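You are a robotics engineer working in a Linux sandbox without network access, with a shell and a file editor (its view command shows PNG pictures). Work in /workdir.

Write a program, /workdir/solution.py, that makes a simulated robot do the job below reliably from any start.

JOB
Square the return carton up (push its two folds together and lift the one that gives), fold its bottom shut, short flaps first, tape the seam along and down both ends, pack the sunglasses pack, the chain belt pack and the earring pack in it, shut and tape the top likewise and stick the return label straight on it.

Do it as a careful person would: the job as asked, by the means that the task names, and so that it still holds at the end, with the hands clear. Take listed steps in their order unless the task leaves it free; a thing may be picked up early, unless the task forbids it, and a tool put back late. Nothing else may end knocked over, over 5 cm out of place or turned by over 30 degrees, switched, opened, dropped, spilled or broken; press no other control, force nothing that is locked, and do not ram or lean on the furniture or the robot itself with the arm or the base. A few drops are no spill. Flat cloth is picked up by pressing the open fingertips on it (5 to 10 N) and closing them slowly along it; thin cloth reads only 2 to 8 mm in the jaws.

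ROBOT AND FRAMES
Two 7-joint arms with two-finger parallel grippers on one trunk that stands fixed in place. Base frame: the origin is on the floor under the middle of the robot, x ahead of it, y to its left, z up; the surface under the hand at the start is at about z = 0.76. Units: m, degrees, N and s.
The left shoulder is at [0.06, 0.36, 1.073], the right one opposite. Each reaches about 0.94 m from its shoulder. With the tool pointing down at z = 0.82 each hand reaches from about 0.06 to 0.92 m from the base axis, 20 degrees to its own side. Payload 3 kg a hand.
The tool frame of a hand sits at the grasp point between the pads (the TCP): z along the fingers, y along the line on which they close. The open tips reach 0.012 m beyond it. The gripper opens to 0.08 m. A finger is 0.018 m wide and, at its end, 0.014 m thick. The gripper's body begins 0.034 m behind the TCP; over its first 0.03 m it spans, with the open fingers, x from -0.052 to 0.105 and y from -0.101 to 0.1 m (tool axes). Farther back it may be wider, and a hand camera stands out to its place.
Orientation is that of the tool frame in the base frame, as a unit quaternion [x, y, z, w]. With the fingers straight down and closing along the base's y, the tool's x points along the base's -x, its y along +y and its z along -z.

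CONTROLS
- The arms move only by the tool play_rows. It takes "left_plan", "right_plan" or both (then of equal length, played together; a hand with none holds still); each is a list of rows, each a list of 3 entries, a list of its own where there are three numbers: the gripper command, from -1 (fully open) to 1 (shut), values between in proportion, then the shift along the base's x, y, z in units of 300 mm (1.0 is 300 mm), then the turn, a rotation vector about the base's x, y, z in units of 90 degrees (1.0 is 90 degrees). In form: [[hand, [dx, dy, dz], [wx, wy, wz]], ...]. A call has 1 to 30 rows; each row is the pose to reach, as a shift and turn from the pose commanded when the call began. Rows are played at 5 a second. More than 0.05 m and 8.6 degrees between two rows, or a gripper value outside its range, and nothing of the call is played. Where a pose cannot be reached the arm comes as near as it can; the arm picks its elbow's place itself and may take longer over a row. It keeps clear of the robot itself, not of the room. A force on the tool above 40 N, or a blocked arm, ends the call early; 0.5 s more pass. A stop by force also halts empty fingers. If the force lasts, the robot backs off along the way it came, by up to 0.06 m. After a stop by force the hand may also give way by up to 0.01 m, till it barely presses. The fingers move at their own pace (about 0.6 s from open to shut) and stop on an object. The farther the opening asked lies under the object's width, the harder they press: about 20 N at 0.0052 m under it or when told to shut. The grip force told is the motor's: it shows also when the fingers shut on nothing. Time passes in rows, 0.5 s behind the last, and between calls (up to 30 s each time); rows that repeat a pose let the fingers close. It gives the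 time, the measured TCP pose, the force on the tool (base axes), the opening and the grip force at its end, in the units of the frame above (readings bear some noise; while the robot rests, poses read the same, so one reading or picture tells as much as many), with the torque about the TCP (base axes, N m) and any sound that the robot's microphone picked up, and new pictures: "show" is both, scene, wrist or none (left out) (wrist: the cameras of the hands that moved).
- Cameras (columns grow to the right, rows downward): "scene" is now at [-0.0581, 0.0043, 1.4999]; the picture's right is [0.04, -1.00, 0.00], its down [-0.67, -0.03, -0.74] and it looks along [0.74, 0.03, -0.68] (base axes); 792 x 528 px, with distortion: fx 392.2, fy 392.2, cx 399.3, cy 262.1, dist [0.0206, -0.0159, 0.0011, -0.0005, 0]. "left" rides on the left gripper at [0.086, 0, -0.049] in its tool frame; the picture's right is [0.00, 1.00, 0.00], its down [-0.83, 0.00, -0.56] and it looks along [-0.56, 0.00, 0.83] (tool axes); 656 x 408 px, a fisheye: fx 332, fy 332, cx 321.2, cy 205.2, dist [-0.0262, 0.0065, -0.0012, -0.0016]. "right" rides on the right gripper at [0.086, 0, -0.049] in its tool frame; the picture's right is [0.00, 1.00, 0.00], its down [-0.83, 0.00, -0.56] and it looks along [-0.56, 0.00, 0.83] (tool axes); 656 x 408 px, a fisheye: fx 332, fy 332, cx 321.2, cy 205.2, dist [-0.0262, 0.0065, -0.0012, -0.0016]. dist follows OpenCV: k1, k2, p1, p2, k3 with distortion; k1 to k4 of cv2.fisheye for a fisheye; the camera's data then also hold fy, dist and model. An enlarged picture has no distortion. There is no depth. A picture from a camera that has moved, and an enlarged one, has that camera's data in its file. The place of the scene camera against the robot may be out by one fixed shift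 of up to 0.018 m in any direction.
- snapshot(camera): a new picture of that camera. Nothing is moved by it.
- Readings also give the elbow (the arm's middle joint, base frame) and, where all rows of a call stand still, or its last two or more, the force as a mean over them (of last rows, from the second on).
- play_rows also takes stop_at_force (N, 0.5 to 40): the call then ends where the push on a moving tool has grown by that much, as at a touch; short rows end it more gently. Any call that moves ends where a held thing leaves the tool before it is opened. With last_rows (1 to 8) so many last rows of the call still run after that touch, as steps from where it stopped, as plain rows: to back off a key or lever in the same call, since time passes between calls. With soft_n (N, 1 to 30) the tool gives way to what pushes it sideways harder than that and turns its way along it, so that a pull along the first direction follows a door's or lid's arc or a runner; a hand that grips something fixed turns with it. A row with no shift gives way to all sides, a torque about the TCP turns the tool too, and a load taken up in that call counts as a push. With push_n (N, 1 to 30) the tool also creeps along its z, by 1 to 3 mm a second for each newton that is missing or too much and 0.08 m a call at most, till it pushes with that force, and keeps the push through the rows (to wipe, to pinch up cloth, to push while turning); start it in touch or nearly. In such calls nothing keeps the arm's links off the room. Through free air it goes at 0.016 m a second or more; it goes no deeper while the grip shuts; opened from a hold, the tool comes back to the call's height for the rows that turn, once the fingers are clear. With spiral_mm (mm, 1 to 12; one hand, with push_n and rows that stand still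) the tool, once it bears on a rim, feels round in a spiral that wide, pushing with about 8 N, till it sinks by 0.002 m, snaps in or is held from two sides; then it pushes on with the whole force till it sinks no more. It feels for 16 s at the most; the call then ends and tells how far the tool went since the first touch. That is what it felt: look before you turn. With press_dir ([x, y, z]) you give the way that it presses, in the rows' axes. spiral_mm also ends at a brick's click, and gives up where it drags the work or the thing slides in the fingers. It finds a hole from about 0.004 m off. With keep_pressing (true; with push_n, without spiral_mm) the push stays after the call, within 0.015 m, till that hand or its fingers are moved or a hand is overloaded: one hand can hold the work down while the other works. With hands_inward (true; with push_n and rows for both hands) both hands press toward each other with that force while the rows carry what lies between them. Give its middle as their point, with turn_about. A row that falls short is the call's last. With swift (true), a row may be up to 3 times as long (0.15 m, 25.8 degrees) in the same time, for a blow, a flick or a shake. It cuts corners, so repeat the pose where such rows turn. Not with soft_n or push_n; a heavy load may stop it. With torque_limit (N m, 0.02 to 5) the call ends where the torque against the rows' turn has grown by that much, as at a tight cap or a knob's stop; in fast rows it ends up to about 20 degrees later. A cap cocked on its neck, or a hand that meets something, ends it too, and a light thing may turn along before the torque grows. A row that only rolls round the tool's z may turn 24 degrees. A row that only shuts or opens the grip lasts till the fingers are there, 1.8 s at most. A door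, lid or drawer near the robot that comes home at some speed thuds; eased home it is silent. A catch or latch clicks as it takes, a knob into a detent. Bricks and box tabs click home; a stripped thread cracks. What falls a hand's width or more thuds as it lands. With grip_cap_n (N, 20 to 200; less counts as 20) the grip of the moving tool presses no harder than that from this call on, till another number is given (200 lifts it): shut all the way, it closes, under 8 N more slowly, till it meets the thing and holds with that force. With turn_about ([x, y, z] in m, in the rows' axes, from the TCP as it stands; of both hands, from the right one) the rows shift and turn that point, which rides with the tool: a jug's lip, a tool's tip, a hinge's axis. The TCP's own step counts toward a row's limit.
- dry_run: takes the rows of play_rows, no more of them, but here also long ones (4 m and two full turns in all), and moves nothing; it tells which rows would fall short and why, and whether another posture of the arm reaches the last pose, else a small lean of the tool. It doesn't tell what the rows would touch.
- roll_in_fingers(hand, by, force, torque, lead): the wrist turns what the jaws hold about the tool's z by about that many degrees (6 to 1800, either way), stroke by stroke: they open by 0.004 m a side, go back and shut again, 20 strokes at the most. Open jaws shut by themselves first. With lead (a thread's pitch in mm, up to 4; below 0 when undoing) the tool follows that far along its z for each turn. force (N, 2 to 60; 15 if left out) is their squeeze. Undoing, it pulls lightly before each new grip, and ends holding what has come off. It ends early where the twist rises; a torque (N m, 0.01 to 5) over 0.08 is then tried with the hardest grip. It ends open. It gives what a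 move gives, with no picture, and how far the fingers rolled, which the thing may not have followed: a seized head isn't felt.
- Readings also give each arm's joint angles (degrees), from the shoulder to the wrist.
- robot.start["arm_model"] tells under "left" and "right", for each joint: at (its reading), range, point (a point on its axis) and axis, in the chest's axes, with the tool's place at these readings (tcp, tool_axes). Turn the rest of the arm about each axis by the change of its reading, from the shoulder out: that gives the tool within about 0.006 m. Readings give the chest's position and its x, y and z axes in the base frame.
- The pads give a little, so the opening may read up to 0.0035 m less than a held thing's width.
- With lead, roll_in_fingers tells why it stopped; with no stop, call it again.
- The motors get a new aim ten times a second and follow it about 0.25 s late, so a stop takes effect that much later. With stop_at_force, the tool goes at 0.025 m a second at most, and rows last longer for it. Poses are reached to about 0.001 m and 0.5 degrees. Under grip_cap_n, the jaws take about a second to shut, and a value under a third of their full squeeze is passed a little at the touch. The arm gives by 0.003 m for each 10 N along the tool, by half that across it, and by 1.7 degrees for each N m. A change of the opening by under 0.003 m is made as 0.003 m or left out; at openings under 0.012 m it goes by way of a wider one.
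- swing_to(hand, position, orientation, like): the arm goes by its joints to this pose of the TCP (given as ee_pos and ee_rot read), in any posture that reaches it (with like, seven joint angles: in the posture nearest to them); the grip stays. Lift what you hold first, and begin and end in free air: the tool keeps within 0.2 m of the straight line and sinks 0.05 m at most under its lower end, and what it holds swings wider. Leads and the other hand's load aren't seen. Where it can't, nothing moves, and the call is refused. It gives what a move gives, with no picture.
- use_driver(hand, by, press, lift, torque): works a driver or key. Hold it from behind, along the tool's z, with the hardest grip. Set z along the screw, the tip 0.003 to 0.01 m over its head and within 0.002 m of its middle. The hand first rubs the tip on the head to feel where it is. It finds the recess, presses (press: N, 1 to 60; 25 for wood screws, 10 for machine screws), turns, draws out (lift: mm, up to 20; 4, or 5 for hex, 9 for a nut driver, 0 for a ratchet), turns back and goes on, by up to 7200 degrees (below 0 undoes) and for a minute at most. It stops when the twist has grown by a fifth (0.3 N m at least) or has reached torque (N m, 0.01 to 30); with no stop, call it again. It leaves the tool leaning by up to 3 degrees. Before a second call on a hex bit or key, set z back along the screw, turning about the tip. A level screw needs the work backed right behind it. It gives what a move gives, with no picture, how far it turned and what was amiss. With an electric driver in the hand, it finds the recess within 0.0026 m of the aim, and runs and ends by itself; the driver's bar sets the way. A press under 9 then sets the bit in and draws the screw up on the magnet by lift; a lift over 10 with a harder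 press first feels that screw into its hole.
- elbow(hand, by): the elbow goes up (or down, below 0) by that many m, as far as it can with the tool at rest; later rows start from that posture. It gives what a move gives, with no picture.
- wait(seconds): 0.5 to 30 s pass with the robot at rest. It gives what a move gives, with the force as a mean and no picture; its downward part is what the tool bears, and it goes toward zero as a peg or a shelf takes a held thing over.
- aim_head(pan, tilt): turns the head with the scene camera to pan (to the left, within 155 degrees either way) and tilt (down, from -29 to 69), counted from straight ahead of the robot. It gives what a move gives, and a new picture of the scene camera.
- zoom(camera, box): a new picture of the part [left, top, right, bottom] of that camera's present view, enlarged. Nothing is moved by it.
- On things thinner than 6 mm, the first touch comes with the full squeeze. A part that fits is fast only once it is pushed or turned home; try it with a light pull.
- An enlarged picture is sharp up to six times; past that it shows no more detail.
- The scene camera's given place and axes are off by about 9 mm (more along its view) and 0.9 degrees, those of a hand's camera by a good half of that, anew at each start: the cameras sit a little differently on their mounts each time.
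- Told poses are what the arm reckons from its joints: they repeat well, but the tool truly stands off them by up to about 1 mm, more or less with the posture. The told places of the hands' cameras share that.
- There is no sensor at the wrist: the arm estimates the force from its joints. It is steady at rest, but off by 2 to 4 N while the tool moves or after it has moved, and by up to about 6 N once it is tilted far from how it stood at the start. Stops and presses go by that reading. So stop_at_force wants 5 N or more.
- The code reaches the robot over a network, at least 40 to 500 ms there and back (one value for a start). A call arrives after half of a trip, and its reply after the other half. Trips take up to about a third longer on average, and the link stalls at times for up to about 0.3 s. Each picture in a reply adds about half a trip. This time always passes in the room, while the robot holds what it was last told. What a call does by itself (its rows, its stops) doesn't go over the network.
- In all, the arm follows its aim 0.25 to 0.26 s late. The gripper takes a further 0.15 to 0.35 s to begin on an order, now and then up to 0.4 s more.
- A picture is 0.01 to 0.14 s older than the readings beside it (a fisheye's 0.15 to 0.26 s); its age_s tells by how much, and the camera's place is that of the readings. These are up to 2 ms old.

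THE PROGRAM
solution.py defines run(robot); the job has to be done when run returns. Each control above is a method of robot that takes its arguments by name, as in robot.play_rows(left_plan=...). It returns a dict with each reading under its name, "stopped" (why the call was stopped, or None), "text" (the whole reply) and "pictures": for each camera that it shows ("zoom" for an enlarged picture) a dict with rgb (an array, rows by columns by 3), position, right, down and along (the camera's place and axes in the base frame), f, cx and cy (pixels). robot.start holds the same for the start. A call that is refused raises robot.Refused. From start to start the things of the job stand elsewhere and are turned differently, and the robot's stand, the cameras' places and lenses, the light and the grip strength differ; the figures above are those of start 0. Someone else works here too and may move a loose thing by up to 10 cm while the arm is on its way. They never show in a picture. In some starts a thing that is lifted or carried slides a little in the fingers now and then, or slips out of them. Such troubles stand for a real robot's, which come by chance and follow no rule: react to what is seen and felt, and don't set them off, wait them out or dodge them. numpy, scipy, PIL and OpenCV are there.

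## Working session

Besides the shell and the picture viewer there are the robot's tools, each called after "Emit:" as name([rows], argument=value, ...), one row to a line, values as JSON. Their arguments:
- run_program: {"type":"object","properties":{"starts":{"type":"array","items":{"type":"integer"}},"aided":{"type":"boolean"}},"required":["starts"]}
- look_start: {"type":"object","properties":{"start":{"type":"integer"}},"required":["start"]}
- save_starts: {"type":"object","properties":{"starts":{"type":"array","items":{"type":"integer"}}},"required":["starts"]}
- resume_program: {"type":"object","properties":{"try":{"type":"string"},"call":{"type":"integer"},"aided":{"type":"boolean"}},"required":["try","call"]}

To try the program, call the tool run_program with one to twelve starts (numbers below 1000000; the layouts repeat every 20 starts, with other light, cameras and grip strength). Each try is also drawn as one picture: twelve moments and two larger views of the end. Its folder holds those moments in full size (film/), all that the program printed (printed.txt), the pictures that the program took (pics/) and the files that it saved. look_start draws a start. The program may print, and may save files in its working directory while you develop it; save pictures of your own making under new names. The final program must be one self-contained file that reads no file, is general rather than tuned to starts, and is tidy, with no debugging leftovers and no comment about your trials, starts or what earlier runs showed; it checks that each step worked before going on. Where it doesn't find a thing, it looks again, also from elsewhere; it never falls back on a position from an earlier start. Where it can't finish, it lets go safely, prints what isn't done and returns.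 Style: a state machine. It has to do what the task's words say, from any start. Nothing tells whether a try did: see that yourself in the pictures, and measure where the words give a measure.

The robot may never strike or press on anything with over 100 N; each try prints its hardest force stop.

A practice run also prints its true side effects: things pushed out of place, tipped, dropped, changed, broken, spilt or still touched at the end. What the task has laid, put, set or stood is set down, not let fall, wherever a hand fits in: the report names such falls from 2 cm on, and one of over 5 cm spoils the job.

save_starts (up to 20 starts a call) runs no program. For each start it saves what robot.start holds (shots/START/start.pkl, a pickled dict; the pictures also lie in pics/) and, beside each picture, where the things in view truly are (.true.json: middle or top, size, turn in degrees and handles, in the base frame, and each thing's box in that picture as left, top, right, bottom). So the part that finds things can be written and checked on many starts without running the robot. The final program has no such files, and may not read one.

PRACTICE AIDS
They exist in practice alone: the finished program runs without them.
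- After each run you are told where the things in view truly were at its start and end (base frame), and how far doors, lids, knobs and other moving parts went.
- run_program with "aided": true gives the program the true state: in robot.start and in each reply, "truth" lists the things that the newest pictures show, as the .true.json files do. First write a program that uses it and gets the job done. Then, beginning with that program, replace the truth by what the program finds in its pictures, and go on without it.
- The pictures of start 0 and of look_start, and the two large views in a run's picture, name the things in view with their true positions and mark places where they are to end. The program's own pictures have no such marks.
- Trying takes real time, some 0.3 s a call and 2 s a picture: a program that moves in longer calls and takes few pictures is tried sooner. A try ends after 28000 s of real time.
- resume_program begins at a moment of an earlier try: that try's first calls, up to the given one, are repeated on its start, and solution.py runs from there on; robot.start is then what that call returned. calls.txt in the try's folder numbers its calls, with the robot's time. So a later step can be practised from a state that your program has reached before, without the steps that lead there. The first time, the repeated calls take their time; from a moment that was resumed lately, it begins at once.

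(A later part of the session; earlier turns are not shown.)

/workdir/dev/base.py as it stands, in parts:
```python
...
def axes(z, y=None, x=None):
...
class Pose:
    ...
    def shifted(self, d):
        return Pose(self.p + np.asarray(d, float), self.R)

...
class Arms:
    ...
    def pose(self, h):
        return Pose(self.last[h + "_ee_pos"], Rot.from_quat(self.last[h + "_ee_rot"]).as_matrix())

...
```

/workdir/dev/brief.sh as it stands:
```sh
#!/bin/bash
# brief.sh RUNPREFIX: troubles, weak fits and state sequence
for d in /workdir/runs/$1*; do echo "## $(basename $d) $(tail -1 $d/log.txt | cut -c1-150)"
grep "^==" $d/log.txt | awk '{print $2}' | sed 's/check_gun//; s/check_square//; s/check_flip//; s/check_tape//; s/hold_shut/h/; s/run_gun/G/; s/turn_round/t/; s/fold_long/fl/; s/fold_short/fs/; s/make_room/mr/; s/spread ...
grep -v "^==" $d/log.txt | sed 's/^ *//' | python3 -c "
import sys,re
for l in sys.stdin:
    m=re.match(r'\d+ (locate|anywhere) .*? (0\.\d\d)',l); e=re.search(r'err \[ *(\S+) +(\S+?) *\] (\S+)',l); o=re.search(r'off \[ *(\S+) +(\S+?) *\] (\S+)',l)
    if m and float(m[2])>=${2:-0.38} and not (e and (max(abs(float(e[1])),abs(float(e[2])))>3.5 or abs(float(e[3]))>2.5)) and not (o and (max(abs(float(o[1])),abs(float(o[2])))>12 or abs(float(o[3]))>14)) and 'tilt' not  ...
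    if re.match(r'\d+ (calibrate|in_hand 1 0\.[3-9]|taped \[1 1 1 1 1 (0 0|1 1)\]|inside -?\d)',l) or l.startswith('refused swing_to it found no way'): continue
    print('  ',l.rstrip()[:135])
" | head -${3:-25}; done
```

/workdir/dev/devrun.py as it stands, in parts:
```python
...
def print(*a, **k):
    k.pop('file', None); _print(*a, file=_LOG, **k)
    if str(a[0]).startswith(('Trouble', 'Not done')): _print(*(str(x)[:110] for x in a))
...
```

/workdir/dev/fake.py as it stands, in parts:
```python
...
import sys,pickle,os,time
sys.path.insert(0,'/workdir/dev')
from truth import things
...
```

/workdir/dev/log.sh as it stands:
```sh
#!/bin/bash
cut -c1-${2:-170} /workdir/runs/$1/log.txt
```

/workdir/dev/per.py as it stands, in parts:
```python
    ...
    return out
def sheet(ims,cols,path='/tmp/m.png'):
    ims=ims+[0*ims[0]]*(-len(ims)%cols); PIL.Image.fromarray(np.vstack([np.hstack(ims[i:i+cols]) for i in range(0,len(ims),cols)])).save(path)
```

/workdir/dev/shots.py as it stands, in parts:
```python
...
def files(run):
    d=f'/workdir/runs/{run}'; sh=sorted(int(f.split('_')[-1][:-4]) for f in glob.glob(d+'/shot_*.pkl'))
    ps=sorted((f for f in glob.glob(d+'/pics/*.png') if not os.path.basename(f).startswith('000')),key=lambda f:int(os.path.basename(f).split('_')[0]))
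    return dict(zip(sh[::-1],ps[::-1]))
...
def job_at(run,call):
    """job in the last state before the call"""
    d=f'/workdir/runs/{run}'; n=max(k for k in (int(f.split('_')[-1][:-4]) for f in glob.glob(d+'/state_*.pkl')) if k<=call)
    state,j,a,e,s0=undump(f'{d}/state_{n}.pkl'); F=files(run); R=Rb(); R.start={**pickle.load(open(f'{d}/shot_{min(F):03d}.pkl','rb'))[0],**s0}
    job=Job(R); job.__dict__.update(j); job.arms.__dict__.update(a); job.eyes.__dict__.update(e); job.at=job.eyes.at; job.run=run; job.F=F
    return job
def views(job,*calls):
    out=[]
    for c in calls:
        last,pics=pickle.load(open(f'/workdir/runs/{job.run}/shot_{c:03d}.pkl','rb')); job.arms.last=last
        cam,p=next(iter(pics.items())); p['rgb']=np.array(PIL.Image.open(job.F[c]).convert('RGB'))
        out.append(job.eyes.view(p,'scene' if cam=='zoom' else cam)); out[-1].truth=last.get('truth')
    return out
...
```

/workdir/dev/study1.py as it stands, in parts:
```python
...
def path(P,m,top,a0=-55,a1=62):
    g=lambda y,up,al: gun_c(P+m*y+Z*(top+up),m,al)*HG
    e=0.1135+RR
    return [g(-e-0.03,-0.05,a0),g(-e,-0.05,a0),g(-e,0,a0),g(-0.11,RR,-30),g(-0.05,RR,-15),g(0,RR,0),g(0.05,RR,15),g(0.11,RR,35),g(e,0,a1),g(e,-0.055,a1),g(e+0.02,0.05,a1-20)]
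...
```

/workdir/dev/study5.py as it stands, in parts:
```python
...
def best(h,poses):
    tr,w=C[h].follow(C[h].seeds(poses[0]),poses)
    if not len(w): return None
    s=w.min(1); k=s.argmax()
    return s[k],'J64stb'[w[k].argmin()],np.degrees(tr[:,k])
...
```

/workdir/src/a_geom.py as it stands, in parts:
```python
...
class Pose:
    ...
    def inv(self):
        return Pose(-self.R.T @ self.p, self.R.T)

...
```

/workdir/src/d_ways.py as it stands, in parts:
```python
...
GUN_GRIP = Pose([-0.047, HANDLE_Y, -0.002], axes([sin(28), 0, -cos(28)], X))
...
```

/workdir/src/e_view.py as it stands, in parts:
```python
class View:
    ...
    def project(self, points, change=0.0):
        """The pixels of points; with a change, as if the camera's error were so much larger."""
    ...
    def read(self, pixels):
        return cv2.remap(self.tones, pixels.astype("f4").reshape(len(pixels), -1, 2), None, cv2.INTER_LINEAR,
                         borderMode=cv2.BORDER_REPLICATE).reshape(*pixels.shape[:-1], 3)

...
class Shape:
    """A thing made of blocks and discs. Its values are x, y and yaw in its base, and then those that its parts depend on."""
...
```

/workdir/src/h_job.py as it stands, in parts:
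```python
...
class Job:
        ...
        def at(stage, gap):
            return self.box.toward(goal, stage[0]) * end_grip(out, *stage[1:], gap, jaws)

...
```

```bash
cd /workdir; f(){ awk -v a=$2 -v b=$3 '$1>=a && $1<=b' runs/063_start$1/joints.txt | grep -v "zoom\|snap" | sed 's/| r .*//' | cut -c1-150; }; f 41 283 286; f 41 362 364; f 42 509 511; grep -c . /dev/null; grep -A3 "== pack" runs/063_start42/log.txt | cut -c1-120 | head -50
```

```text
283 play_rows 626.1 | l [0.681 0.118 0.83 ] F[0.7, 0.2, 1.6] o24.0/0 q[-8.3, 44.9, 37.0, 100.8, -59.5, 49.6, -71.6] 
284 play_rows 628.3 | l [0.681 0.117 0.814] F[-2.2, 2.1, 9.7] o24.5/2 q[-7.3, 46.6, 35.8, 100.0, -60.5, 49.0, -71.0] 
285 play_rows 629.8 | l [0.685 0.114 0.815] F[0.5, 1.3, 2.3] o24.0/0 q[-6.0, 47.4, 35.3, 97.9, -58.9, 51.1, -68.0] 
286 wait 631.2 | l [0.685 0.114 0.815] F[0.7, 0.5, 1.1] o24.0/0 q[-6.0, 47.3, 35.3, 97.9, -58.9, 51.1, -68.0] 
362 play_rows 751.3 | l [0.511 0.093 0.825] F[-0.8, -0.1, 0.5] o54.0/0 q[10.2, 28.3, 23.1, 119.6, -25.2, 52.7, -13.1] 
363 play_rows 753.4 | l [0.511 0.094 0.811] F[-0.2, 0.0, 3.5] o54.0/0 q[10.6, 30.1, 22.3, 119.3, -26.3, 51.3, -12.4] 
364 wait 754.9 | l [0.511 0.094 0.811] F[0.1, 0.0, 2.1] o54.0/0 q[10.6, 30.0, 22.3, 119.3, -26.3, 51.3, -12.3] 
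509 play_rows 974.7 | l [0.769 0.115 0.83 ] F[1.6, 0.9, -2.0] o66.2/0 q[43.4, 62.3, -42.9, 72.4, 62.4, 66.5, 70.0] 
510 play_rows 977.0 | l [0.77  0.115 0.815] F[0.4, 3.2, 2.6] o66.2/0 q[42.6, 63.6, -41.9, 71.6, 62.6, 65.4, 69.7] 
511 wait 978.4 | l [0.77  0.115 0.815] F[0.0, 2.0, -1.4] o66.2/0 q[42.6, 63.6, -41.9, 71.6, 62.6, 65.4, 69.7] 
0
== pack call 502 t=960.0 rt=1716
    508 locate sunglasses 0.57 [0.77  0.119] -8 off [ 1. -0.] -0 err [-0.2  0.1] 0.3
   ! stopped 510 play_rows stopped in row 6 (left hand): the force on the tool passed its limit at 40 N (the readings ar
   at pack:1750>shove:1387>move:300
--
== pack call 533 t=990.5 rt=1782
    538 locate sunglasses 0.55 [0.77  0.119] -8 off [ 0. -0.] 0 err [-1.1  0.2] 0.3
    545 locate sunglasses 0.53 [0.795 0.075] -7 off [-5. 16.] -15 err [-1.  -0.2] -0.3
== pack call 545 t=1019.2 rt=1807
    550 locate sunglasses 0.55 [0.794 0.075] -7 off [-1.  0.] 0 err [-1.7  0. ] -0.2
    557 locate sunglasses 0.50 [0.794 0.061] -1 off [0. 1.] -9 err [-1.6  0. ] -0.3
== pack call 557 t=1036.7 rt=1831
    562 locate sunglasses 0.48 [0.796 0.061] -1 off [ 1. -0.] 0 err [-0.2 -0. ] -0.2
    571 locate carton 0.52 [ 0.578 -0.216] 74 off [-21. -45.] 4 [  0 -42 -48 -35 -38] err [ 0.4 -0.8] -0.6 Bt=-37 Ft=-34
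    576 locate carton 0.48 [ 0.578 -0.216] 75 off [-0. -0.] 0 [  0 -41 -48 -35 -38] err [ 0.2 -0.9] -0.3 Bt=-37 Ft=-34 L
--
== pack call 584 t=1077.6 rt=1895
    590 locate chain belt 0.56 [0.532 0.152] 38 off [-0.  0.] -0 err [-0.8  0.8] -0.4
    600 locate carton 0.46 [ 0.578 -0.216] 75 off [-0. -0.] 0 [  0 -43 -48 -35 -41] err [-0.  -1.2] -0.2 Bt=-37 Ft=-34 L
    607 locate carton 0.57 [ 0.578 -0.217] 75 off [-0. -1.] -0 [  0 -43 -48 -34 -41] err [-0.3 -1.1] -0.2 Bt=-37 Ft=-34 
--
== pack call 608 t=1118.4 rt=1950
    613 locate earring 0.62 [0.599 0.269] -92 off [0. 0.] 0 err [-0.5  0.4] 0.2
    620 locate earring 0.62 [0.569 0.269] -92 off [ 1. -0.] -0 err [-0.9  0.1] -0.1
== pack call 620 t=1134.5 rt=1970
    627 locate earring 0.53 [0.569 0.269] -92 off [ 0. -0.] -0 err [-0.8 -0.3] -0.5
    636 locate carton 0.56 [ 0.577 -0.217] 75 off [-1. -0.] -0 [  0 -43 -47 -34 -41] err [-1.1 -1.5] -0.3 Bt=-37 Ft=-34 
    643 locate carton 0.59 [ 0.577 -0.217] 75 off [-0.  0.] -0 [  0 -43 -47 -34 -40] err [-1.3 -1.4] -0.4 Bt=-37 Ft=-34 
--
== pack call 644 t=1177.8 rt=2026
== fold_short call 644 t=1177.8 rt=2026
    653 locate carton 0.60 [ 0.578 -0.217] 75 off [1. 0.] 0 [  0 -43 -47 -34 -37] err [-0.3 -1.3] -0.4 Bt=-37 Ft=-34 LW=
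    659 locate carton 0.61 [ 0.577 -0.218] 75 off [-1. -0.] -0 [  0  56  57 -34 -39] err [-0.1 -0.8] -0.4 Bt=-37 Ft=-34 
```

```bash
cd /workdir; grep -h " inside " runs/06[23]_*/log.txt | wc -l; for d in runs/06[23]_*; do echo -n "$(basename $d): "; grep " inside " $d/log.txt | awk '{printf "%s=%s ", $1, $3}'; echo; done; dev/log.sh 063_start41 150 | sed -n '/== review call 464/,$p' | head -42
```

```text
27
062_start21: 326=1 363=-1 422=0 
062_start28: 309=1 333=-1 359=0 
062_start40: 321=1 345=-1 382=0 
063_start41: 355=1 418=-1 514=None 
063_start42: 584=1 608=-1 644=0 
063_start43: 
063_start44: 284=1 308=-1 332=0 
063_start45: 
063_start46: 302=-1 326=1 349=0 
063_start47: 
063_start49: 339=1 364=-1 400=None 
063_start52: 
063_start55: 297=1 334=-1 372=0 
== review call 464 t=921.4 rt=1525
    471 locate carton 0.57 [ 0.592 -0.139] 70 off [-0.  0.] 0 [  0 -46 -48 -35 -38] err [1.2 1.6] -0.2 Lt=-48
    474 locate label 0.61 [0.697 0.247] 1 off [-0. -0.] -0 err [1.2 1.3] 0.3
    477 locate gun 0.51 [ 0.652 -0.52 ] 15 off [0. 0.] 0 
   at review:1310>search:1222>peer:1205>bring:344
Trouble in review: a pose is out of reach
== review call 477 t=931.6 rt=1554
    482 locate carton 0.56 [ 0.592 -0.139] 70 off [-0.  0.] 0 [  0 -46 -48 -35 -38] err [1.2 1.6] -0.2 Lt=-48
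    485 locate label 0.61 [0.697 0.247] 1 off [0. 0.] -0 err [1.2 1.3] 0.3
    488 locate gun 0.51 [ 0.652 -0.52 ] 15 off [0. 0.] -0 
    491 locate earring 0.51 [0.587 0.217] -3 off [-3. 13.] -30 err [1.  1.7] -0.1
== pack call 491 t=944.5 rt=1577
    496 locate earring 0.48 [0.586 0.216] -3 off [-1. -0.] -0 err [0.3 1.3] -0.3
    506 locate carton 0.50 [ 0.592 -0.139] 70 off [ 0. -0.] 0 [  0 -46 -48 -36 -43] err [1.5 1.3] -0.1 Bt=-37 Ft=-35 LW=90 Lt=-48 Rt=-46
    513 locate carton 0.49 [ 0.593 -0.139] 70 off [ 0. -0.] 0 [  0 -46 -48 -36 -47] err [1.8 1.3] -0.0 Bt=-37 Ft=-35 LW=90 Lt=-48 Rt=-46
    514 inside None 0.49 [ 0.593 -0.139 69.955]
   at pack:1768>search:1222>peer:1205>bring:344
Trouble in pack: a pose is out of reach
== review call 514 t=995.5 rt=1636
    521 locate carton 0.56 [ 0.592 -0.139] 70 off [-1.  0.] -0 [  0 -46 -48 -35 -38] err [1.2 1.5] -0.2 Lt=-48
    524 locate label 0.61 [0.697 0.247] 1 off [-0. -0.] 0 err [1.1 1.3] 0.3
    527 locate gun 0.51 [ 0.651 -0.52 ] 15 off [-0. -0.] -0 
    530 locate earring 0.11 NO [0.631 0.331] 2 off [ 45. 115.] 5 err [ 38.9 470.8] 21.8
   at review:1310>search:1222>peer:1205>bring:344
Trouble in review: a pose is out of reach
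== review call 530 t=1008.0 rt=1665
    534 locate carton 0.56 [ 0.592 -0.139] 70 off [ 0. -0.] -0 [  0 -46 -48 -35 -38] err [1.2 1.5] -0.2 Lt=-48
    537 locate label 0.61 [0.697 0.247] 1 off [-0. -0.] -0 err [1.1 1.3] 0.2
    540 locate gun 0.51 [ 0.651 -0.52 ] 15 off [-0.  0.] -0 
    543 locate earring 0.11 NO [0.63  0.329] 3 off [ 43. 113.] 7 err [ 37.6 469.2] 23.2
   at review:1310>search:1222>peer:1205>bring:344
Trouble in review: a pose is out of reach
== review call 543 t=1020.9 rt=1688
    547 locate carton 0.56 [ 0.592 -0.139] 70 off [0. 0.] -0 [  0 -46 -48 -35 -38] err [1.2 1.5] -0.2 Lt=-48
    550 locate label 0.62 [0.697 0.247] 1 off [0. 0.] -0 err [1.1 1.4] 0.2
    553 locate gun 0.51 [ 0.651 -0.52 ] 15 off [-0. -0.] 0 
    556 locate earring 0.10 NO [0.629 0.329] 4 off [ 43. 112.] 7 err [ 37.  468.7] 24.1
   at review:1310>search:1222>peer:1205>bring:344
Trouble in review: a pose is out of reach
== review call 556 t=1033.8 rt=1712
    560 locate carton 0.56 [ 0.592 -0.139] 70 off [-0. -0.] 0 [  0 -46 -48 -35 -38] err [1.2 1.5] -0.2 Lt=-48
    563 locate label 0.61 [0.697 0.247] 1 off [ 0. -0.] 0 err [1.1 1.3] 0.3
```

```bash
cd /workdir; export OMP_NUM_THREADS=1; cat > /tmp/i1.py <<'E'
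import sys; sys.path.insert(0,'/workdir/dev')
from shots import *
import re
ims=[]
for d in sorted(glob.glob('/workdir/runs/06[23]_*')):
    c=[int(l.split()[0]) for l in open(d+'/log.txt') if ' inside ' in l]
    if len(c)<3: continue
    run=os.path.basename(d); F=files(run)
    k=max(n for n in F if n<=c[2])
    im=np.array(PIL.Image.open(F[k]).convert('RGB'))[40:340,130:530]
    cv2.putText(im,run[4:],(5,20),0,.7,(0,255,0),2); ims.append(cv2.resize(im,(320,240),interpolation=cv2.INTER_AREA))
while len(ims)%3: ims.append(ims[0]*0)
PIL.Image.fromarray(np.concatenate([np.concatenate(ims[k:k+3],1) for k in range(0,len(ims),3)])).save('/tmp/m.png')
E
python3 /tmp/i1.py
```

```text
(no output)
```

View /tmp/m.png

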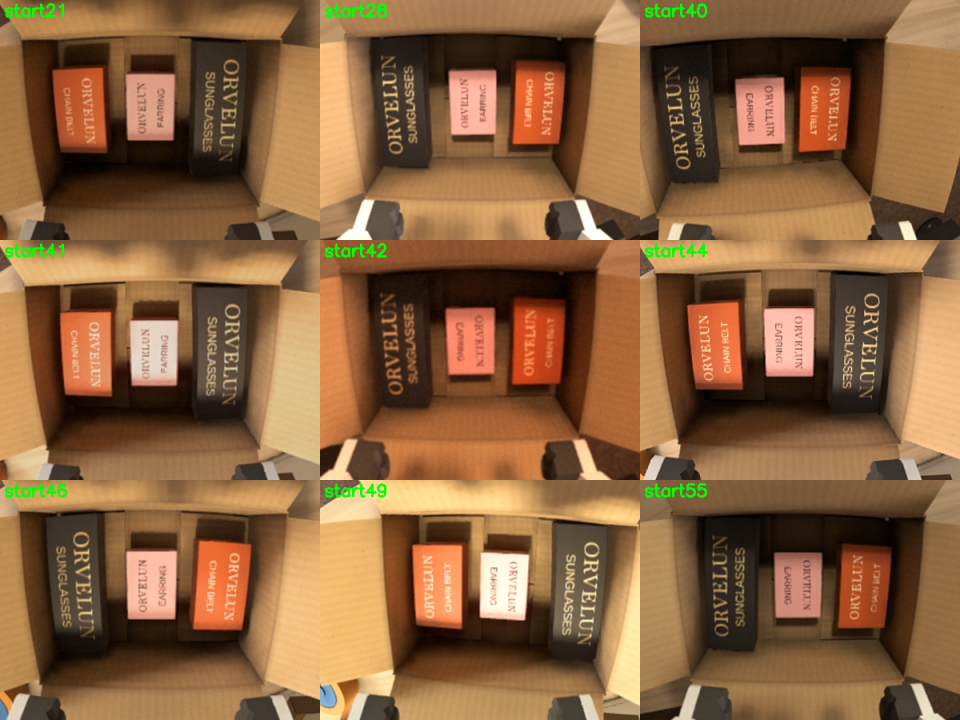

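```bash
cd /workdir; export OMP_NUM_THREADS=1; cat > /tmp/i2.py <<'E'
import sys; sys.path.insert(0,'/workdir/dev')
from shots import *
for d in sorted(glob.glob('/workdir/runs/06[23]_*')):
    c=[int(l.split()[0]) for l in open(d+'/log.txt') if ' inside ' in l]
    if len(c)<3: continue
    run=os.path.basename(d); job=job_at(run,c[2]-1); k=max(n for n in job.F if n<=c[2])
    v=views(job,k)[0]; o=[]
    for x,z in ((0,.035),(.07,.043),(-.07,.043),(0.036,.007)):
        g=job.at['carton']*np.array([[x+a,b,z] for a in np.linspace(-.015,.015,7)*(z>.01) for b in np.linspace(-.025,.025,7)])
        px=v.project(g); rgb=np.median(v.picture['rgb'][px[:,1].astype(int),px[:,0].astype(int)],0)
        o.append(f"{rgb.astype(int)} {np.round(np.median(v.read(px[None])[0],0)-v.table,2)}")
    print(run[9:],' | '.join(o[:3]))
E
python3 /tmp/i2.py
```

```text
21 [220 156 132] [ 0.49  0.11 -0.29] | [75 62 47] [-0.35 -0.15 -0.21] | [200  94  49] [0.05 0.87 0.8 ]
28 [249 164 143] [ 0.36  0.26 -0.22] | [68 57 48] [-0.63 -0.14 -0.3 ] | [230 100  50] [-0.06  0.86  0.9 ]
40 [226 150 131] [ 0.45  0.31 -0.09] | [56 45 36] [-0.55 -0.13 -0.1 ] | [205  87  39] [-0.03  0.98  1.2 ]
41 [227 206 187] [ 0.43 -0.23 -0.47] | [106  90  70] [-0.33 -0.09 -0.22] | [229 136  88] [0.12 0.47 0.4 ]
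42 [242 132 101] [ 0.38  0.34 -0.15] | [77 46 28] [-0.61 -0.07 -0.09] | [212  78  34] [-0.06  0.91  0.94]
44 [255 196 177] [ 0.47  0.07 -0.33] | [87 74 63] [-0.39 -0.16 -0.21] | [234 113  65] [0.03 0.88 0.79]
46 [252 188 162] [ 0.43  0.1  -0.35] | [247 127  70] [0.07 0.74 0.7 ] | [85 71 55] [-0.47 -0.16 -0.36]
49 [255 249 226] [ 0.5  -0.33 -0.65] | [119 103  81] [-0.3  -0.12 -0.32] | [255 164 107] [0.15 0.43 0.31]
55 [189 126 111] [ 0.49  0.33 -0.16] | [49 40 31] [-0.54 -0.12 -0.15] | [170  75  34] [-0.02  0.98  1.08]
```

```bash
cd /workdir; dev/log.sh 063_start52 150 | grep -n -A22 -m1 "held thing left" | cut -c1-150 | head -5; dev/log.sh 063_start52 140 | grep "held thing\|in_hand\|recover\|== run_gun" | head -30; ls runs/063_start52 | grep -v "^shot\|^state"; ls runs/063_start52/film
```

```text
140:   ! stopped 501 swing_to stopped (right hand): the held thing left the tool; the commanded pose is now the measured one
141-   at run_gun:1657>go:366>swing:441
142-Trouble in run_gun: stopped (right hand): the held thing left the tool; the commanded pose is now the measured one
143-== review call 501 t=883.6 rt=1645
144-    510 locate carton 0.54 [ 0.631 -0.086] 110 off [-2.  4.] 0 [ 1 88 88 89 76] err [-0.7  1.6] 0.0 
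== run_gun call 112 t=222.3 rt=490
    127 in_hand 1 0.26 [ 1.000e-03 -0.000e+00  1.565e+00]
== run_gun call 189 t=349.8 rt=703
    204 in_hand 0 0.22 [0.002 0.    1.858]
== run_gun call 226 t=411.7 rt=809
    241 in_hand 0 0.23 [ 0.002 -0.002  1.685]
== run_gun call 263 t=475.3 rt=913
    278 in_hand 0 0.23 [0.002 0.    1.07 ]
== run_gun call 300 t=537.2 rt=1019
    315 in_hand 0 0.22 [ 0.002 -0.     1.596]
== run_gun call 337 t=600.2 rt=1130
    352 in_hand 0 0.23 [ 1.000e-03 -0.000e+00  1.233e+00]
== run_gun call 374 t=664.9 rt=1244
    389 in_hand 0 0.21 [0.002 0.    1.701]
== run_gun call 411 t=729.8 rt=1362
    426 in_hand 0 0.24 [0.001 0.    0.992]
== run_gun call 448 t=794.3 rt=1478
    463 in_hand 0 0.23 [ 2.000e-03 -1.000e-03  1.642e+00]
== run_gun call 485 t=858.8 rt=1594
    500 in_hand 0 0.23 [0.001 0.001 0.544]
   ! stopped 501 swing_to stopped (right hand): the held thing left the tool; the commanded pose is now the measured one
Trouble in run_gun: stopped (right hand): the held thing left the tool; the commanded pose is now the measured one
    523 recover 0 0.28 [ 6.81000e-01 -1.72000e-01  2.82679e+02] cpu 39
    556 recover 0 0.29 [ 6.8400e-01 -1.8300e-01  2.8316e+02] cpu 40
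calls.txt
film
film.png
joints.txt
log.txt
pics
printed.txt
solution.py
00_0s.png
01_25s.png
02_88s.png
03_118s.png
04_173s.png
05_222s.png
06_322s.png
07_403s.png
08_559s.png
09_694s.png
10_912s.png
11_998s.png
```

```bash
cd /workdir; export OMP_NUM_THREADS=1; cat > /tmp/i3.py <<'E'
import sys; sys.path.insert(0,'/workdir/dev')
from shots import *
F=files('063_start52'); print([k for k in F if 508<k<524])
ims=[cv2.resize(np.array(PIL.Image.open(F[k]).convert('RGB')),(560,380),interpolation=cv2.INTER_AREA) for k in (500,521)]
PIL.Image.fromarray(np.concatenate(ims,1)).save('/tmp/m.png')
E
python3 /tmp/i3.py; grep "^50[01] " runs/063_start52/joints.txt | cut -c1-260; tail -12 runs/063_start52/printed.txt | cut -c1-200
```

```text
[523, 522, 521, 519, 516, 513, 512, 511, 510, 509]
501 swing_to 883.6 | l [ 0.609 -0.025  0.959] F[-0.4, 1.8, 0.8] o27.7/0 q[79.6, 31.2, -51.0, 112.6, 79.0, 41.2, 87.6] | r [ 0.742 -0.432  0.997] F[1.3, 3.7, 1.2] o0.0/33 q[48.6, 43.5, -70.5, 117.3, 123.0, 68.4, -52.8] 
Trouble in run_gun: stopped (right hand): the held thing left the tool; the commanded pose is now the measured
Trouble in check_gun: the gun is not where it was
Not done: tape the bottom; pack the sunglasses; pack the chain belt; pack the earring; fold the top shut; tape the top; 
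```

View /tmp/m.png

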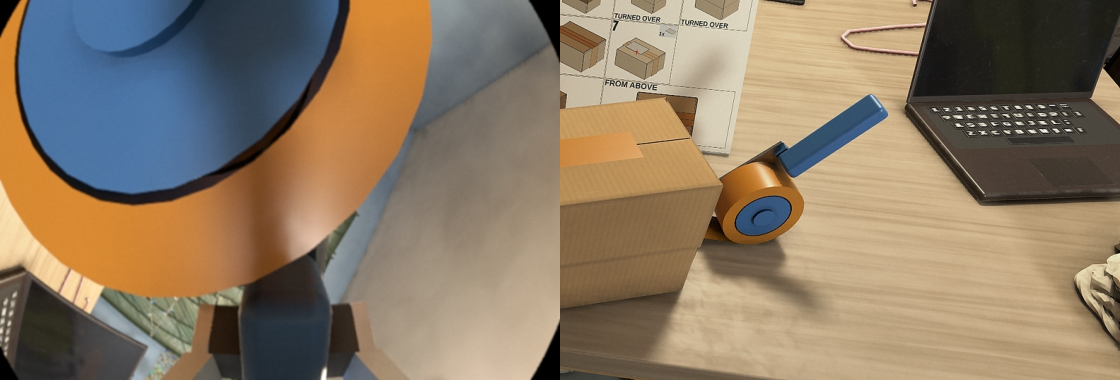

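```bash
cd /workdir; cat dev/strips.py; python3 dev/strips.py runs/063_start47 runs/063_start44 2>&1 | cut -c1-220 | head -24; dev/brief.sh 063_start47 .2 30
```

```text
import sys,re,glob,numpy as np
for d in sorted(sum((glob.glob('/workdir/runs/'+a+'*') for a in sys.argv[1:]),[])):
    L=open(d+'/log.txt').read().split('\n'); J={int(l.split()[0]):l for l in open(d+'/joints.txt')}
    out=[]
    for i,l in enumerate(L):
        m=re.match(r' *(\d+) in_hand 1 (\S+) \[(.*)\]',l)
        if not m: continue
        c=int(m[1]); v=np.array(m[3].split(),float); t=next((re.search(r'taped \[(.*?)\]',k)[1].replace(' ','') for k in L[i:i+30] if ' taped ' in k),'?')
        if c+5 not in J: continue
        R=[J[c+k].split('| r')[1] for k in range(1,6)]; F=[np.array(eval(re.search(r'F(\[.*?\])',r)[1])) for r in R]
        n=np.array([-np.cos(np.radians(111)),-np.sin(np.radians(111)),0]); g=re.search(r'o(\S+)/(\d+)',R[1])
        out.append(f"{c}:{t} h{v[0]*1000:.0f},{v[1]*1000:.0f},{v[2]:.1f} F{(F[1]-F[0])@n:.1f},{(F[2]-F[0])@n:.1f} r{''.join(str(r.count('rip')) for r in R)}")
    print(d[-7:],'grip',g[2],' | '.join(out[:5]))
## 063_start47 == END ['tape the bottom', 'pack the sunglasses', 'pack the chain belt', 'pack the earring', 'fold the top shut', 'tape the top', 'stick the label on'
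survey mr mr square fs fl fl align h G h G h G h G h align h G review fetch_gun h G h G h G review fetch_gun h G give_up END 
   4 anywhere flat carton 0.44 [ 0.626 -0.218  0.76 ] -69 err [3.7 1.5] -0.1
   47 locate carton 0.55 [ 0.578 -0.171] 70 off [-15.  -2.] -4 [ 3  0  0  0 -1] err [0.4 0.3] 0.5 LW=87
   150 taped [0 0 0 0 0 0 0] 0.58 [  0.583  -0.161 108.955]
   194 taped [0 0 1 1 1 0 0] 0.53 [  0.583  -0.16  108.937]
   238 taped [0 0 1 1 1 0 0] 0.54 [  0.58   -0.159 106.888]
   282 taped [0 0 1 1 1 0 0] 0.54 [  0.571  -0.15  102.781]
   ! stopped 326 swing_to stopped (right hand): the held thing left the tool; the commanded pose is now the measured one
   at run_gun:1657>go:366>swing:441
   Trouble in run_gun: stopped (right hand): the held thing left the tool; the commanded pose is now the measured one
   348 recover 1 0.27 [ 0.687 -0.525  8.036] cpu 75
   387 taped [0 0 1 1 1 0 0] 0.53 [  0.593  -0.169 112.519]
   435 taped [0 0 1 1 1 0 0] 0.55 [  0.594  -0.168 112.681]
   479 taped [0 0 1 1 1 0 0] 0.54 [  0.594  -0.168 112.66 ]
   ! stopped 508 swing_to stopped (right hand): the held thing left the tool; the commanded pose is now the measured one
   at run_gun:1657>go:366>swing:441
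   Trouble in run_gun: stopped (right hand): the held thing left the tool; the commanded pose is now the measured one
   530 recover 1 0.30 [  0.593  -0.468 338.727] cpu 51
   568 taped [0 0 1 1 1 0 0] 0.54 [  0.594  -0.167 112.772]
   Not done: tape the bottom; pack the sunglasses; pack the chain belt; pack the earring; fold the top shut; tape the top; stick the label
```

```bash
cd /workdir; python3 dev/strips.py 062 063 2>&1 | cut -c1-260; dev/log.sh 063_start47 130 | sed -n '/== align/,$p' | grep "locate carton\|in_hand" | head -14; awk '$1>=126 && $1<=140' runs/063_start47/joints.txt | grep -v "zoom\|snap" | sed 's/q\[[^]]*\]//g' | cut -c1-200
```

```text
start21 grip 37 129:1111100 h1,-3,1.9 F11.0,8.7 r00214 | 208:1111111 h0,-1,2.0 F8.6,4.9 r00214 | 500:1111100 h-0,-2,2.0 F10.4,6.2 r01214 | 581:1111111 h-0,-1,1.4 F8.8,6.4 r01214
start28 grip 28 129:1111100 h-1,-4,1.9 F8.0,5.7 r00214 | 207:1111111 h-1,-2,0.8 F4.8,3.8 r00213 | 444:1111100 h-1,-6,2.9 F3.5,1.9 r00113 | 525:0011111 h-1,-3,0.4 F1.1,0.6 r00013 | 571:0011111 h-1,-3,0.3 F2.7,2.9 r00013
start40 grip 30 127:1111100 h-1,-2,3.3 F8.4,5.8 r00214 | 203:1111111 h-1,-3,1.8 F6.8,4.2 r00214 | 461:1111100 h0,-3,2.7 F9.2,6.0 r01214 | 537:1111111 h0,-2,2.3 F6.1,2.8 r01214
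start41 grip 44 126:1111100 h1,-4,1.5 F10.1,8.4 r00214 | 207:1111111 h-1,-3,2.6 F9.2,7.1 r00214
start42 grip 39 284:1111100 h2,-2,2.6 F9.1,7.4 r00214 | 433:1111111 h1,-3,2.0 F9.1,8.0 r00214 | 774:1111100 h0,-3,2.1 F12.1,9.5 r01214 | 854:1111111 h2,-2,2.9 F11.0,8.3 r01214
start43 grip 39 
start44 grip 20 116:1111100 h1,-2,2.2 F6.7,3.7 r00124 | 193:1111111 h1,-2,1.7 F6.3,3.0 r00124 | 414:1111100 h0,-3,1.6 F7.1,5.4 r01314 | 492:1111111 h-1,-2,1.7 F7.2,3.5 r01214
start45 grip 29 152:1111100 h1,-1,2.4 F11.4,7.1 r00214 | 230:? h1,-2,2.2 F-1.3,-9.0 r00000
start46 grip 27 132:1111100 h1,-3,2.1 F8.2,4.7 r00214 | 209:1111111 h-1,-2,2.1 F9.9,6.9 r00214 | 428:1111100 h1,-2,2.4 F9.4,6.0 r01314 | 509:1111111 h-0,-1,2.2 F10.8,7.9 r01314
start47 grip 20 128:0000000 h0,-2,1.8 F8.4,4.2 r00210 | 172:0011100 h-1,-1,2.1 F7.3,2.1 r00214 | 216:0011100 h-1,-2,1.8 F6.0,3.1 r00210 | 260:0011100 h1,-2,1.8 F4.6,2.2 r00210 | 319:0011100 h0,-3,1.4 F7.7,4.2 r00114
start49 grip 27 143:1111100 h1,-2,2.4 F8.9,7.3 r00214 | 222:1111111 h1,-2,2.4 F10.5,7.0 r00214
start52 grip 43 127:1111100 h1,-0,1.6 F9.6,7.0 r00214
start55 grip 38 113:1111100 h3,-1,1.6 F9.3,8.3 r00214 | 191:1111111 h1,-2,1.1 F11.5,7.2 r00214 | 453:1111100 h2,-2,1.3 F10.5,6.1 r01214 | 576:1111111 h1,-1,1.9 F11.1,9.1 r01214
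    95 locate carton 0.56 [ 0.578 -0.174] 71 off [-0. -0.] 0 [ 2 88 88 42 41] err [-0.1  0. ] 0.1 Bb=41 Fb=41 LW=88 Lb=88 Rb=88
    103 locate carton 0.57 [ 0.592 -0.171] 112 off [-0. -1.] 0 [ 1 88 88 39 38] err [-0.6  0.5] 0.5 Bb=39 Fb=39 LW=90 Lb=86 Rb=86
    109 locate carton 0.56 [ 0.593 -0.171] 112 off [0. 0.] -0 [ 1 88 88 39 39] err [-0.2  0.8] 0.4 Bb=39 Fb=39 LW=90 Lb=86 Rb=86
    126 locate carton 0.51 [ 0.592 -0.17 ] 113 off [-1.  0.] 0 [ 1 88 88 88 88] err [-0.1  1.1] 0.6 Bb=90 Fb=90 LW=90 Lb=90 Rb=90
    128 in_hand 1 0.36 [ 0.    -0.002  1.769]
    150 locate carton 0.58 [ 0.583 -0.161] 109 off [-10.   9.] -3 [ 2 88 88 90 90] err [-0.4 -0.1] -0.0 Bb=90 Fb=90 Lb=90 Rb=90
    155 locate carton 0.60 [ 0.583 -0.161] 109 off [0. 0.] -0 [ 2 88 88 88 88] err [-0.1 -0. ] -0.2 Bb=90 Fb=90 LW=89 Lb=90 Rb=90
    170 locate carton 0.51 [ 0.584 -0.161] 109 off [ 1. -0.] 0 [ 2 88 88 88 88] err [ 0.3 -0.1] -0.1 Bb=90 Fb=90 LW=89 Lb=90 Rb=90
    172 in_hand 1 0.48 [-1.000e-03 -1.000e-03  2.134e+00]
    194 locate carton 0.53 [ 0.583 -0.16 ] 109 off [0. 1.] 0 [ 2 88 88 90 90] err [ 0. -0.] -0.1 Bb=90 Fb=90 Lb=90 Rb=90
    199 locate carton 0.51 [ 0.583 -0.16 ] 109 off [0. 0.] -0 [ 2 88 88 88 88] err [0.3 0.2] -0.2 Bb=90 Fb=90 LW=89 Lb=90 Rb=90
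    214 locate carton 0.46 [ 0.584 -0.16 ] 109 off [ 1. -0.] 0 [ 2 88 88 88 88] err [ 1.1 -0.2] -0.0 Bb=90 Fb=90 LW=89 Lb=90 Rb=90
    216 in_hand 1 0.47 [-1.000e-03 -2.000e-03  1.814e+00]
    238 locate carton 0.54 [ 0.58  -0.159] 107 off [-4.  1.] -2 [ 2 88 88 90 90] err [-0.2  0.2] -0.1 Bb=90 Fb=90 Lb=90 Rb=90
129 play_rows 243.5 | l [ 0.566 -0.106  0.958] F[1.0, -2.0, 9.6] o27.4/0  | r [ 0.712 -0.458  0.966] F[1.7, 0.0, -3.6] o22.0/20  
130 play_rows 245.3 | l [ 0.566 -0.105  0.958] F[-0.8, 3.1, 10.4] o27.4/0  | r [ 0.705 -0.443  0.967] F[6.3, -7.2, -3.8] o22.4/20  
131 play_rows 248.1 | l [ 0.566 -0.105  0.958] F[-0.6, 3.2, 10.5] o27.4/0  | r [ 0.705 -0.442  1.018] F[4.4, -3.5, -5.0] o22.7/20  rip, rip
132 play_rows 252.7 | l [ 0.566 -0.104  0.958] F[1.0, 2.6, 9.2] o27.6/0  | r [ 0.669 -0.358  1.123] F[8.3, -9.1, 7.5] o22.5/20  rip
133 play_rows 257.5 | l [ 0.566 -0.103  0.958] F[-2.2, 6.8, 10.8] o27.9/0  | r [ 0.624 -0.25   1.118] F[5.9, -11.9, -4.1] o40.2/20  
135 swing_to 265.1 | l [ 0.566 -0.105  0.958] F[0.2, 2.8, 9.3] o27.8/0  | r [ 0.571 -0.507  1.007] F[1.9, -0.1, -4.7] o22.0/20  
136 swing_to 266.9 | l [ 0.566 -0.105  0.958] F[-1.0, 3.2, 9.9] o27.8/0  | r [ 0.609 -0.517  0.907] F[3.1, -0.9, -4.7] o22.0/20  
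137 play_rows 268.7 | l [ 0.566 -0.105  0.958] F[-0.2, 3.2, 9.3] o27.8/0  | r [ 0.61  -0.518  0.811] F[2.1, 0.5, -4.3] o22.0/20  
138 play_rows 270.3 | l [ 0.566 -0.105  0.958] F[-0.1, 2.8, 9.4] o27.8/0  | r [ 0.61  -0.518  0.79 ] F[3.2, 2.3, -0.8] o22.0/20  
139 play_rows 272.1 | l [ 0.566 -0.105  0.958] F[0.3, 2.4, 9.2] o27.8/0  | r [ 0.61  -0.518  0.79 ] F[1.5, 2.5, 2.6] o50.1/0  
140 play_rows 273.5 | l [ 0.566 -0.105  0.958] F[1.3, 2.3, 8.7] o27.8/0  | r [ 0.61  -0.517  0.908] F[2.3, 0.9, -2.3] o50.1/0  
```

```bash
cd /workdir; export OMP_NUM_THREADS=1; cat > /tmp/i4.py <<'E'
import sys; sys.path.insert(0,'/workdir/dev')
from shots import *
import time
for d in sorted(glob.glob('/workdir/runs/06[23]_*')):
    run=os.path.basename(d); o=[]
    for c in [int(l.split()[0]) for l in open(d+'/log.txt') if ' in_hand ' in l][:3]:
        job=job_at(run,c); V=views(job,c); jaws=Pose(0*Z,axes(Y,X)); r=[]
        for sh in (0*X,0.016*X,0.016*Z):
            gun=Shape(gun_parts,[0,0,0],[.006,.006,4],job.arms.pose('right').shifted(job.arms.pose('right').R@sh)*jaws,jaws.inv()*GUN_GRIP.inv())
            t=time.time(); m,g=best([gun],V,[]); r.append(f"{m:.2f} {g.values[0]*1000:.0f},{g.values[1]*1000:.0f},{g.values[2]:.1f}")
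        o.append(' / '.join(r))
    print(run[9:],' | '.join(o[:2]),f'{time.time()-t:.1f}')
E
python3 /tmp/i4.py
```

```text
21 0.42 1,-4,3.0 / 0.41 -14,-3,1.9 / 0.24 -7,-0,1.7 | 0.39 0,-1,1.6 / 0.14 6,6,1.1 / 0.22 -8,-3,4.1 0.0
28 0.41 -2,-8,4.7 / 0.34 -15,-4,1.1 / 0.26 -10,2,0.7 | 0.43 -1,-4,2.7 / 0.22 -6,2,-3.8 / 0.25 -10,1,2.1 0.0
40 0.45 -2,-2,3.1 / 0.18 4,5,-0.1 / 0.24 -6,-2,2.9 | 0.44 -1,-4,2.7 / 0.22 3,13,-9.9 / 0.26 -9,-3,3.2 0.0
41 0.39 -2,-5,3.2 / 0.15 6,4,-1.6 / 0.15 -2,-2,0.3 | 0.36 -4,-3,3.5 / 0.15 6,4,0.1 / 0.17 6,1,-2.5 0.0
42 0.43 1,-5,4.7 / 0.24 4,16,-8.9 / 0.26 -6,-1,2.6 | 0.40 -1,-6,3.7 / 0.22 3,14,-9.9 / 0.26 -5,-3,1.6 0.0
43  0.0
44 0.39 1,-3,3.3 / 0.17 6,9,-3.4 / 0.23 -5,-2,0.5 | 0.40 0,-4,3.2 / 0.18 3,7,-3.0 / 0.23 -5,-3,1.3 0.0
45 0.33 0,0,0.3 / 0.13 6,5,-1.6 / 0.18 -5,-1,2.5 | 0.36 0,-1,1.1 / 0.13 5,4,0.7 / 0.20 -7,-2,2.8 0.0
46 0.37 0,-4,3.0 / 0.18 3,10,-4.5 / 0.20 -4,-1,-0.7 | 0.37 -1,-2,2.2 / 0.15 2,1,-0.5 / 0.22 -5,-1,-0.9 0.0
47 0.41 0,-2,1.9 / 0.17 7,6,-1.4 / 0.22 -8,-2,3.4 | 0.36 -1,-0,1.7 / 0.13 3,3,0.2 / 0.16 4,-1,-0.2 0.0
49 0.38 -0,-1,0.9 / 0.13 7,6,0.1 / 0.20 -7,-2,2.5 | 0.38 0,-2,1.3 / 0.14 5,4,0.7 / 0.22 -8,-4,3.4 0.0
52 0.34 -2,-3,3.3 / 0.13 5,5,0.6 / 0.19 -9,-2,1.9 | 0.32 -0,-2,2.3 / 0.12 5,5,0.2 / 0.19 -9,-1,1.8 0.0
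55 0.38 -1,-7,4.2 / 0.27 -10,2,-2.5 / 0.25 -8,3,1.1 | 0.38 -3,-8,3.5 / 0.27 -9,3,-5.4 / 0.24 -10,2,0.4 0.0
```

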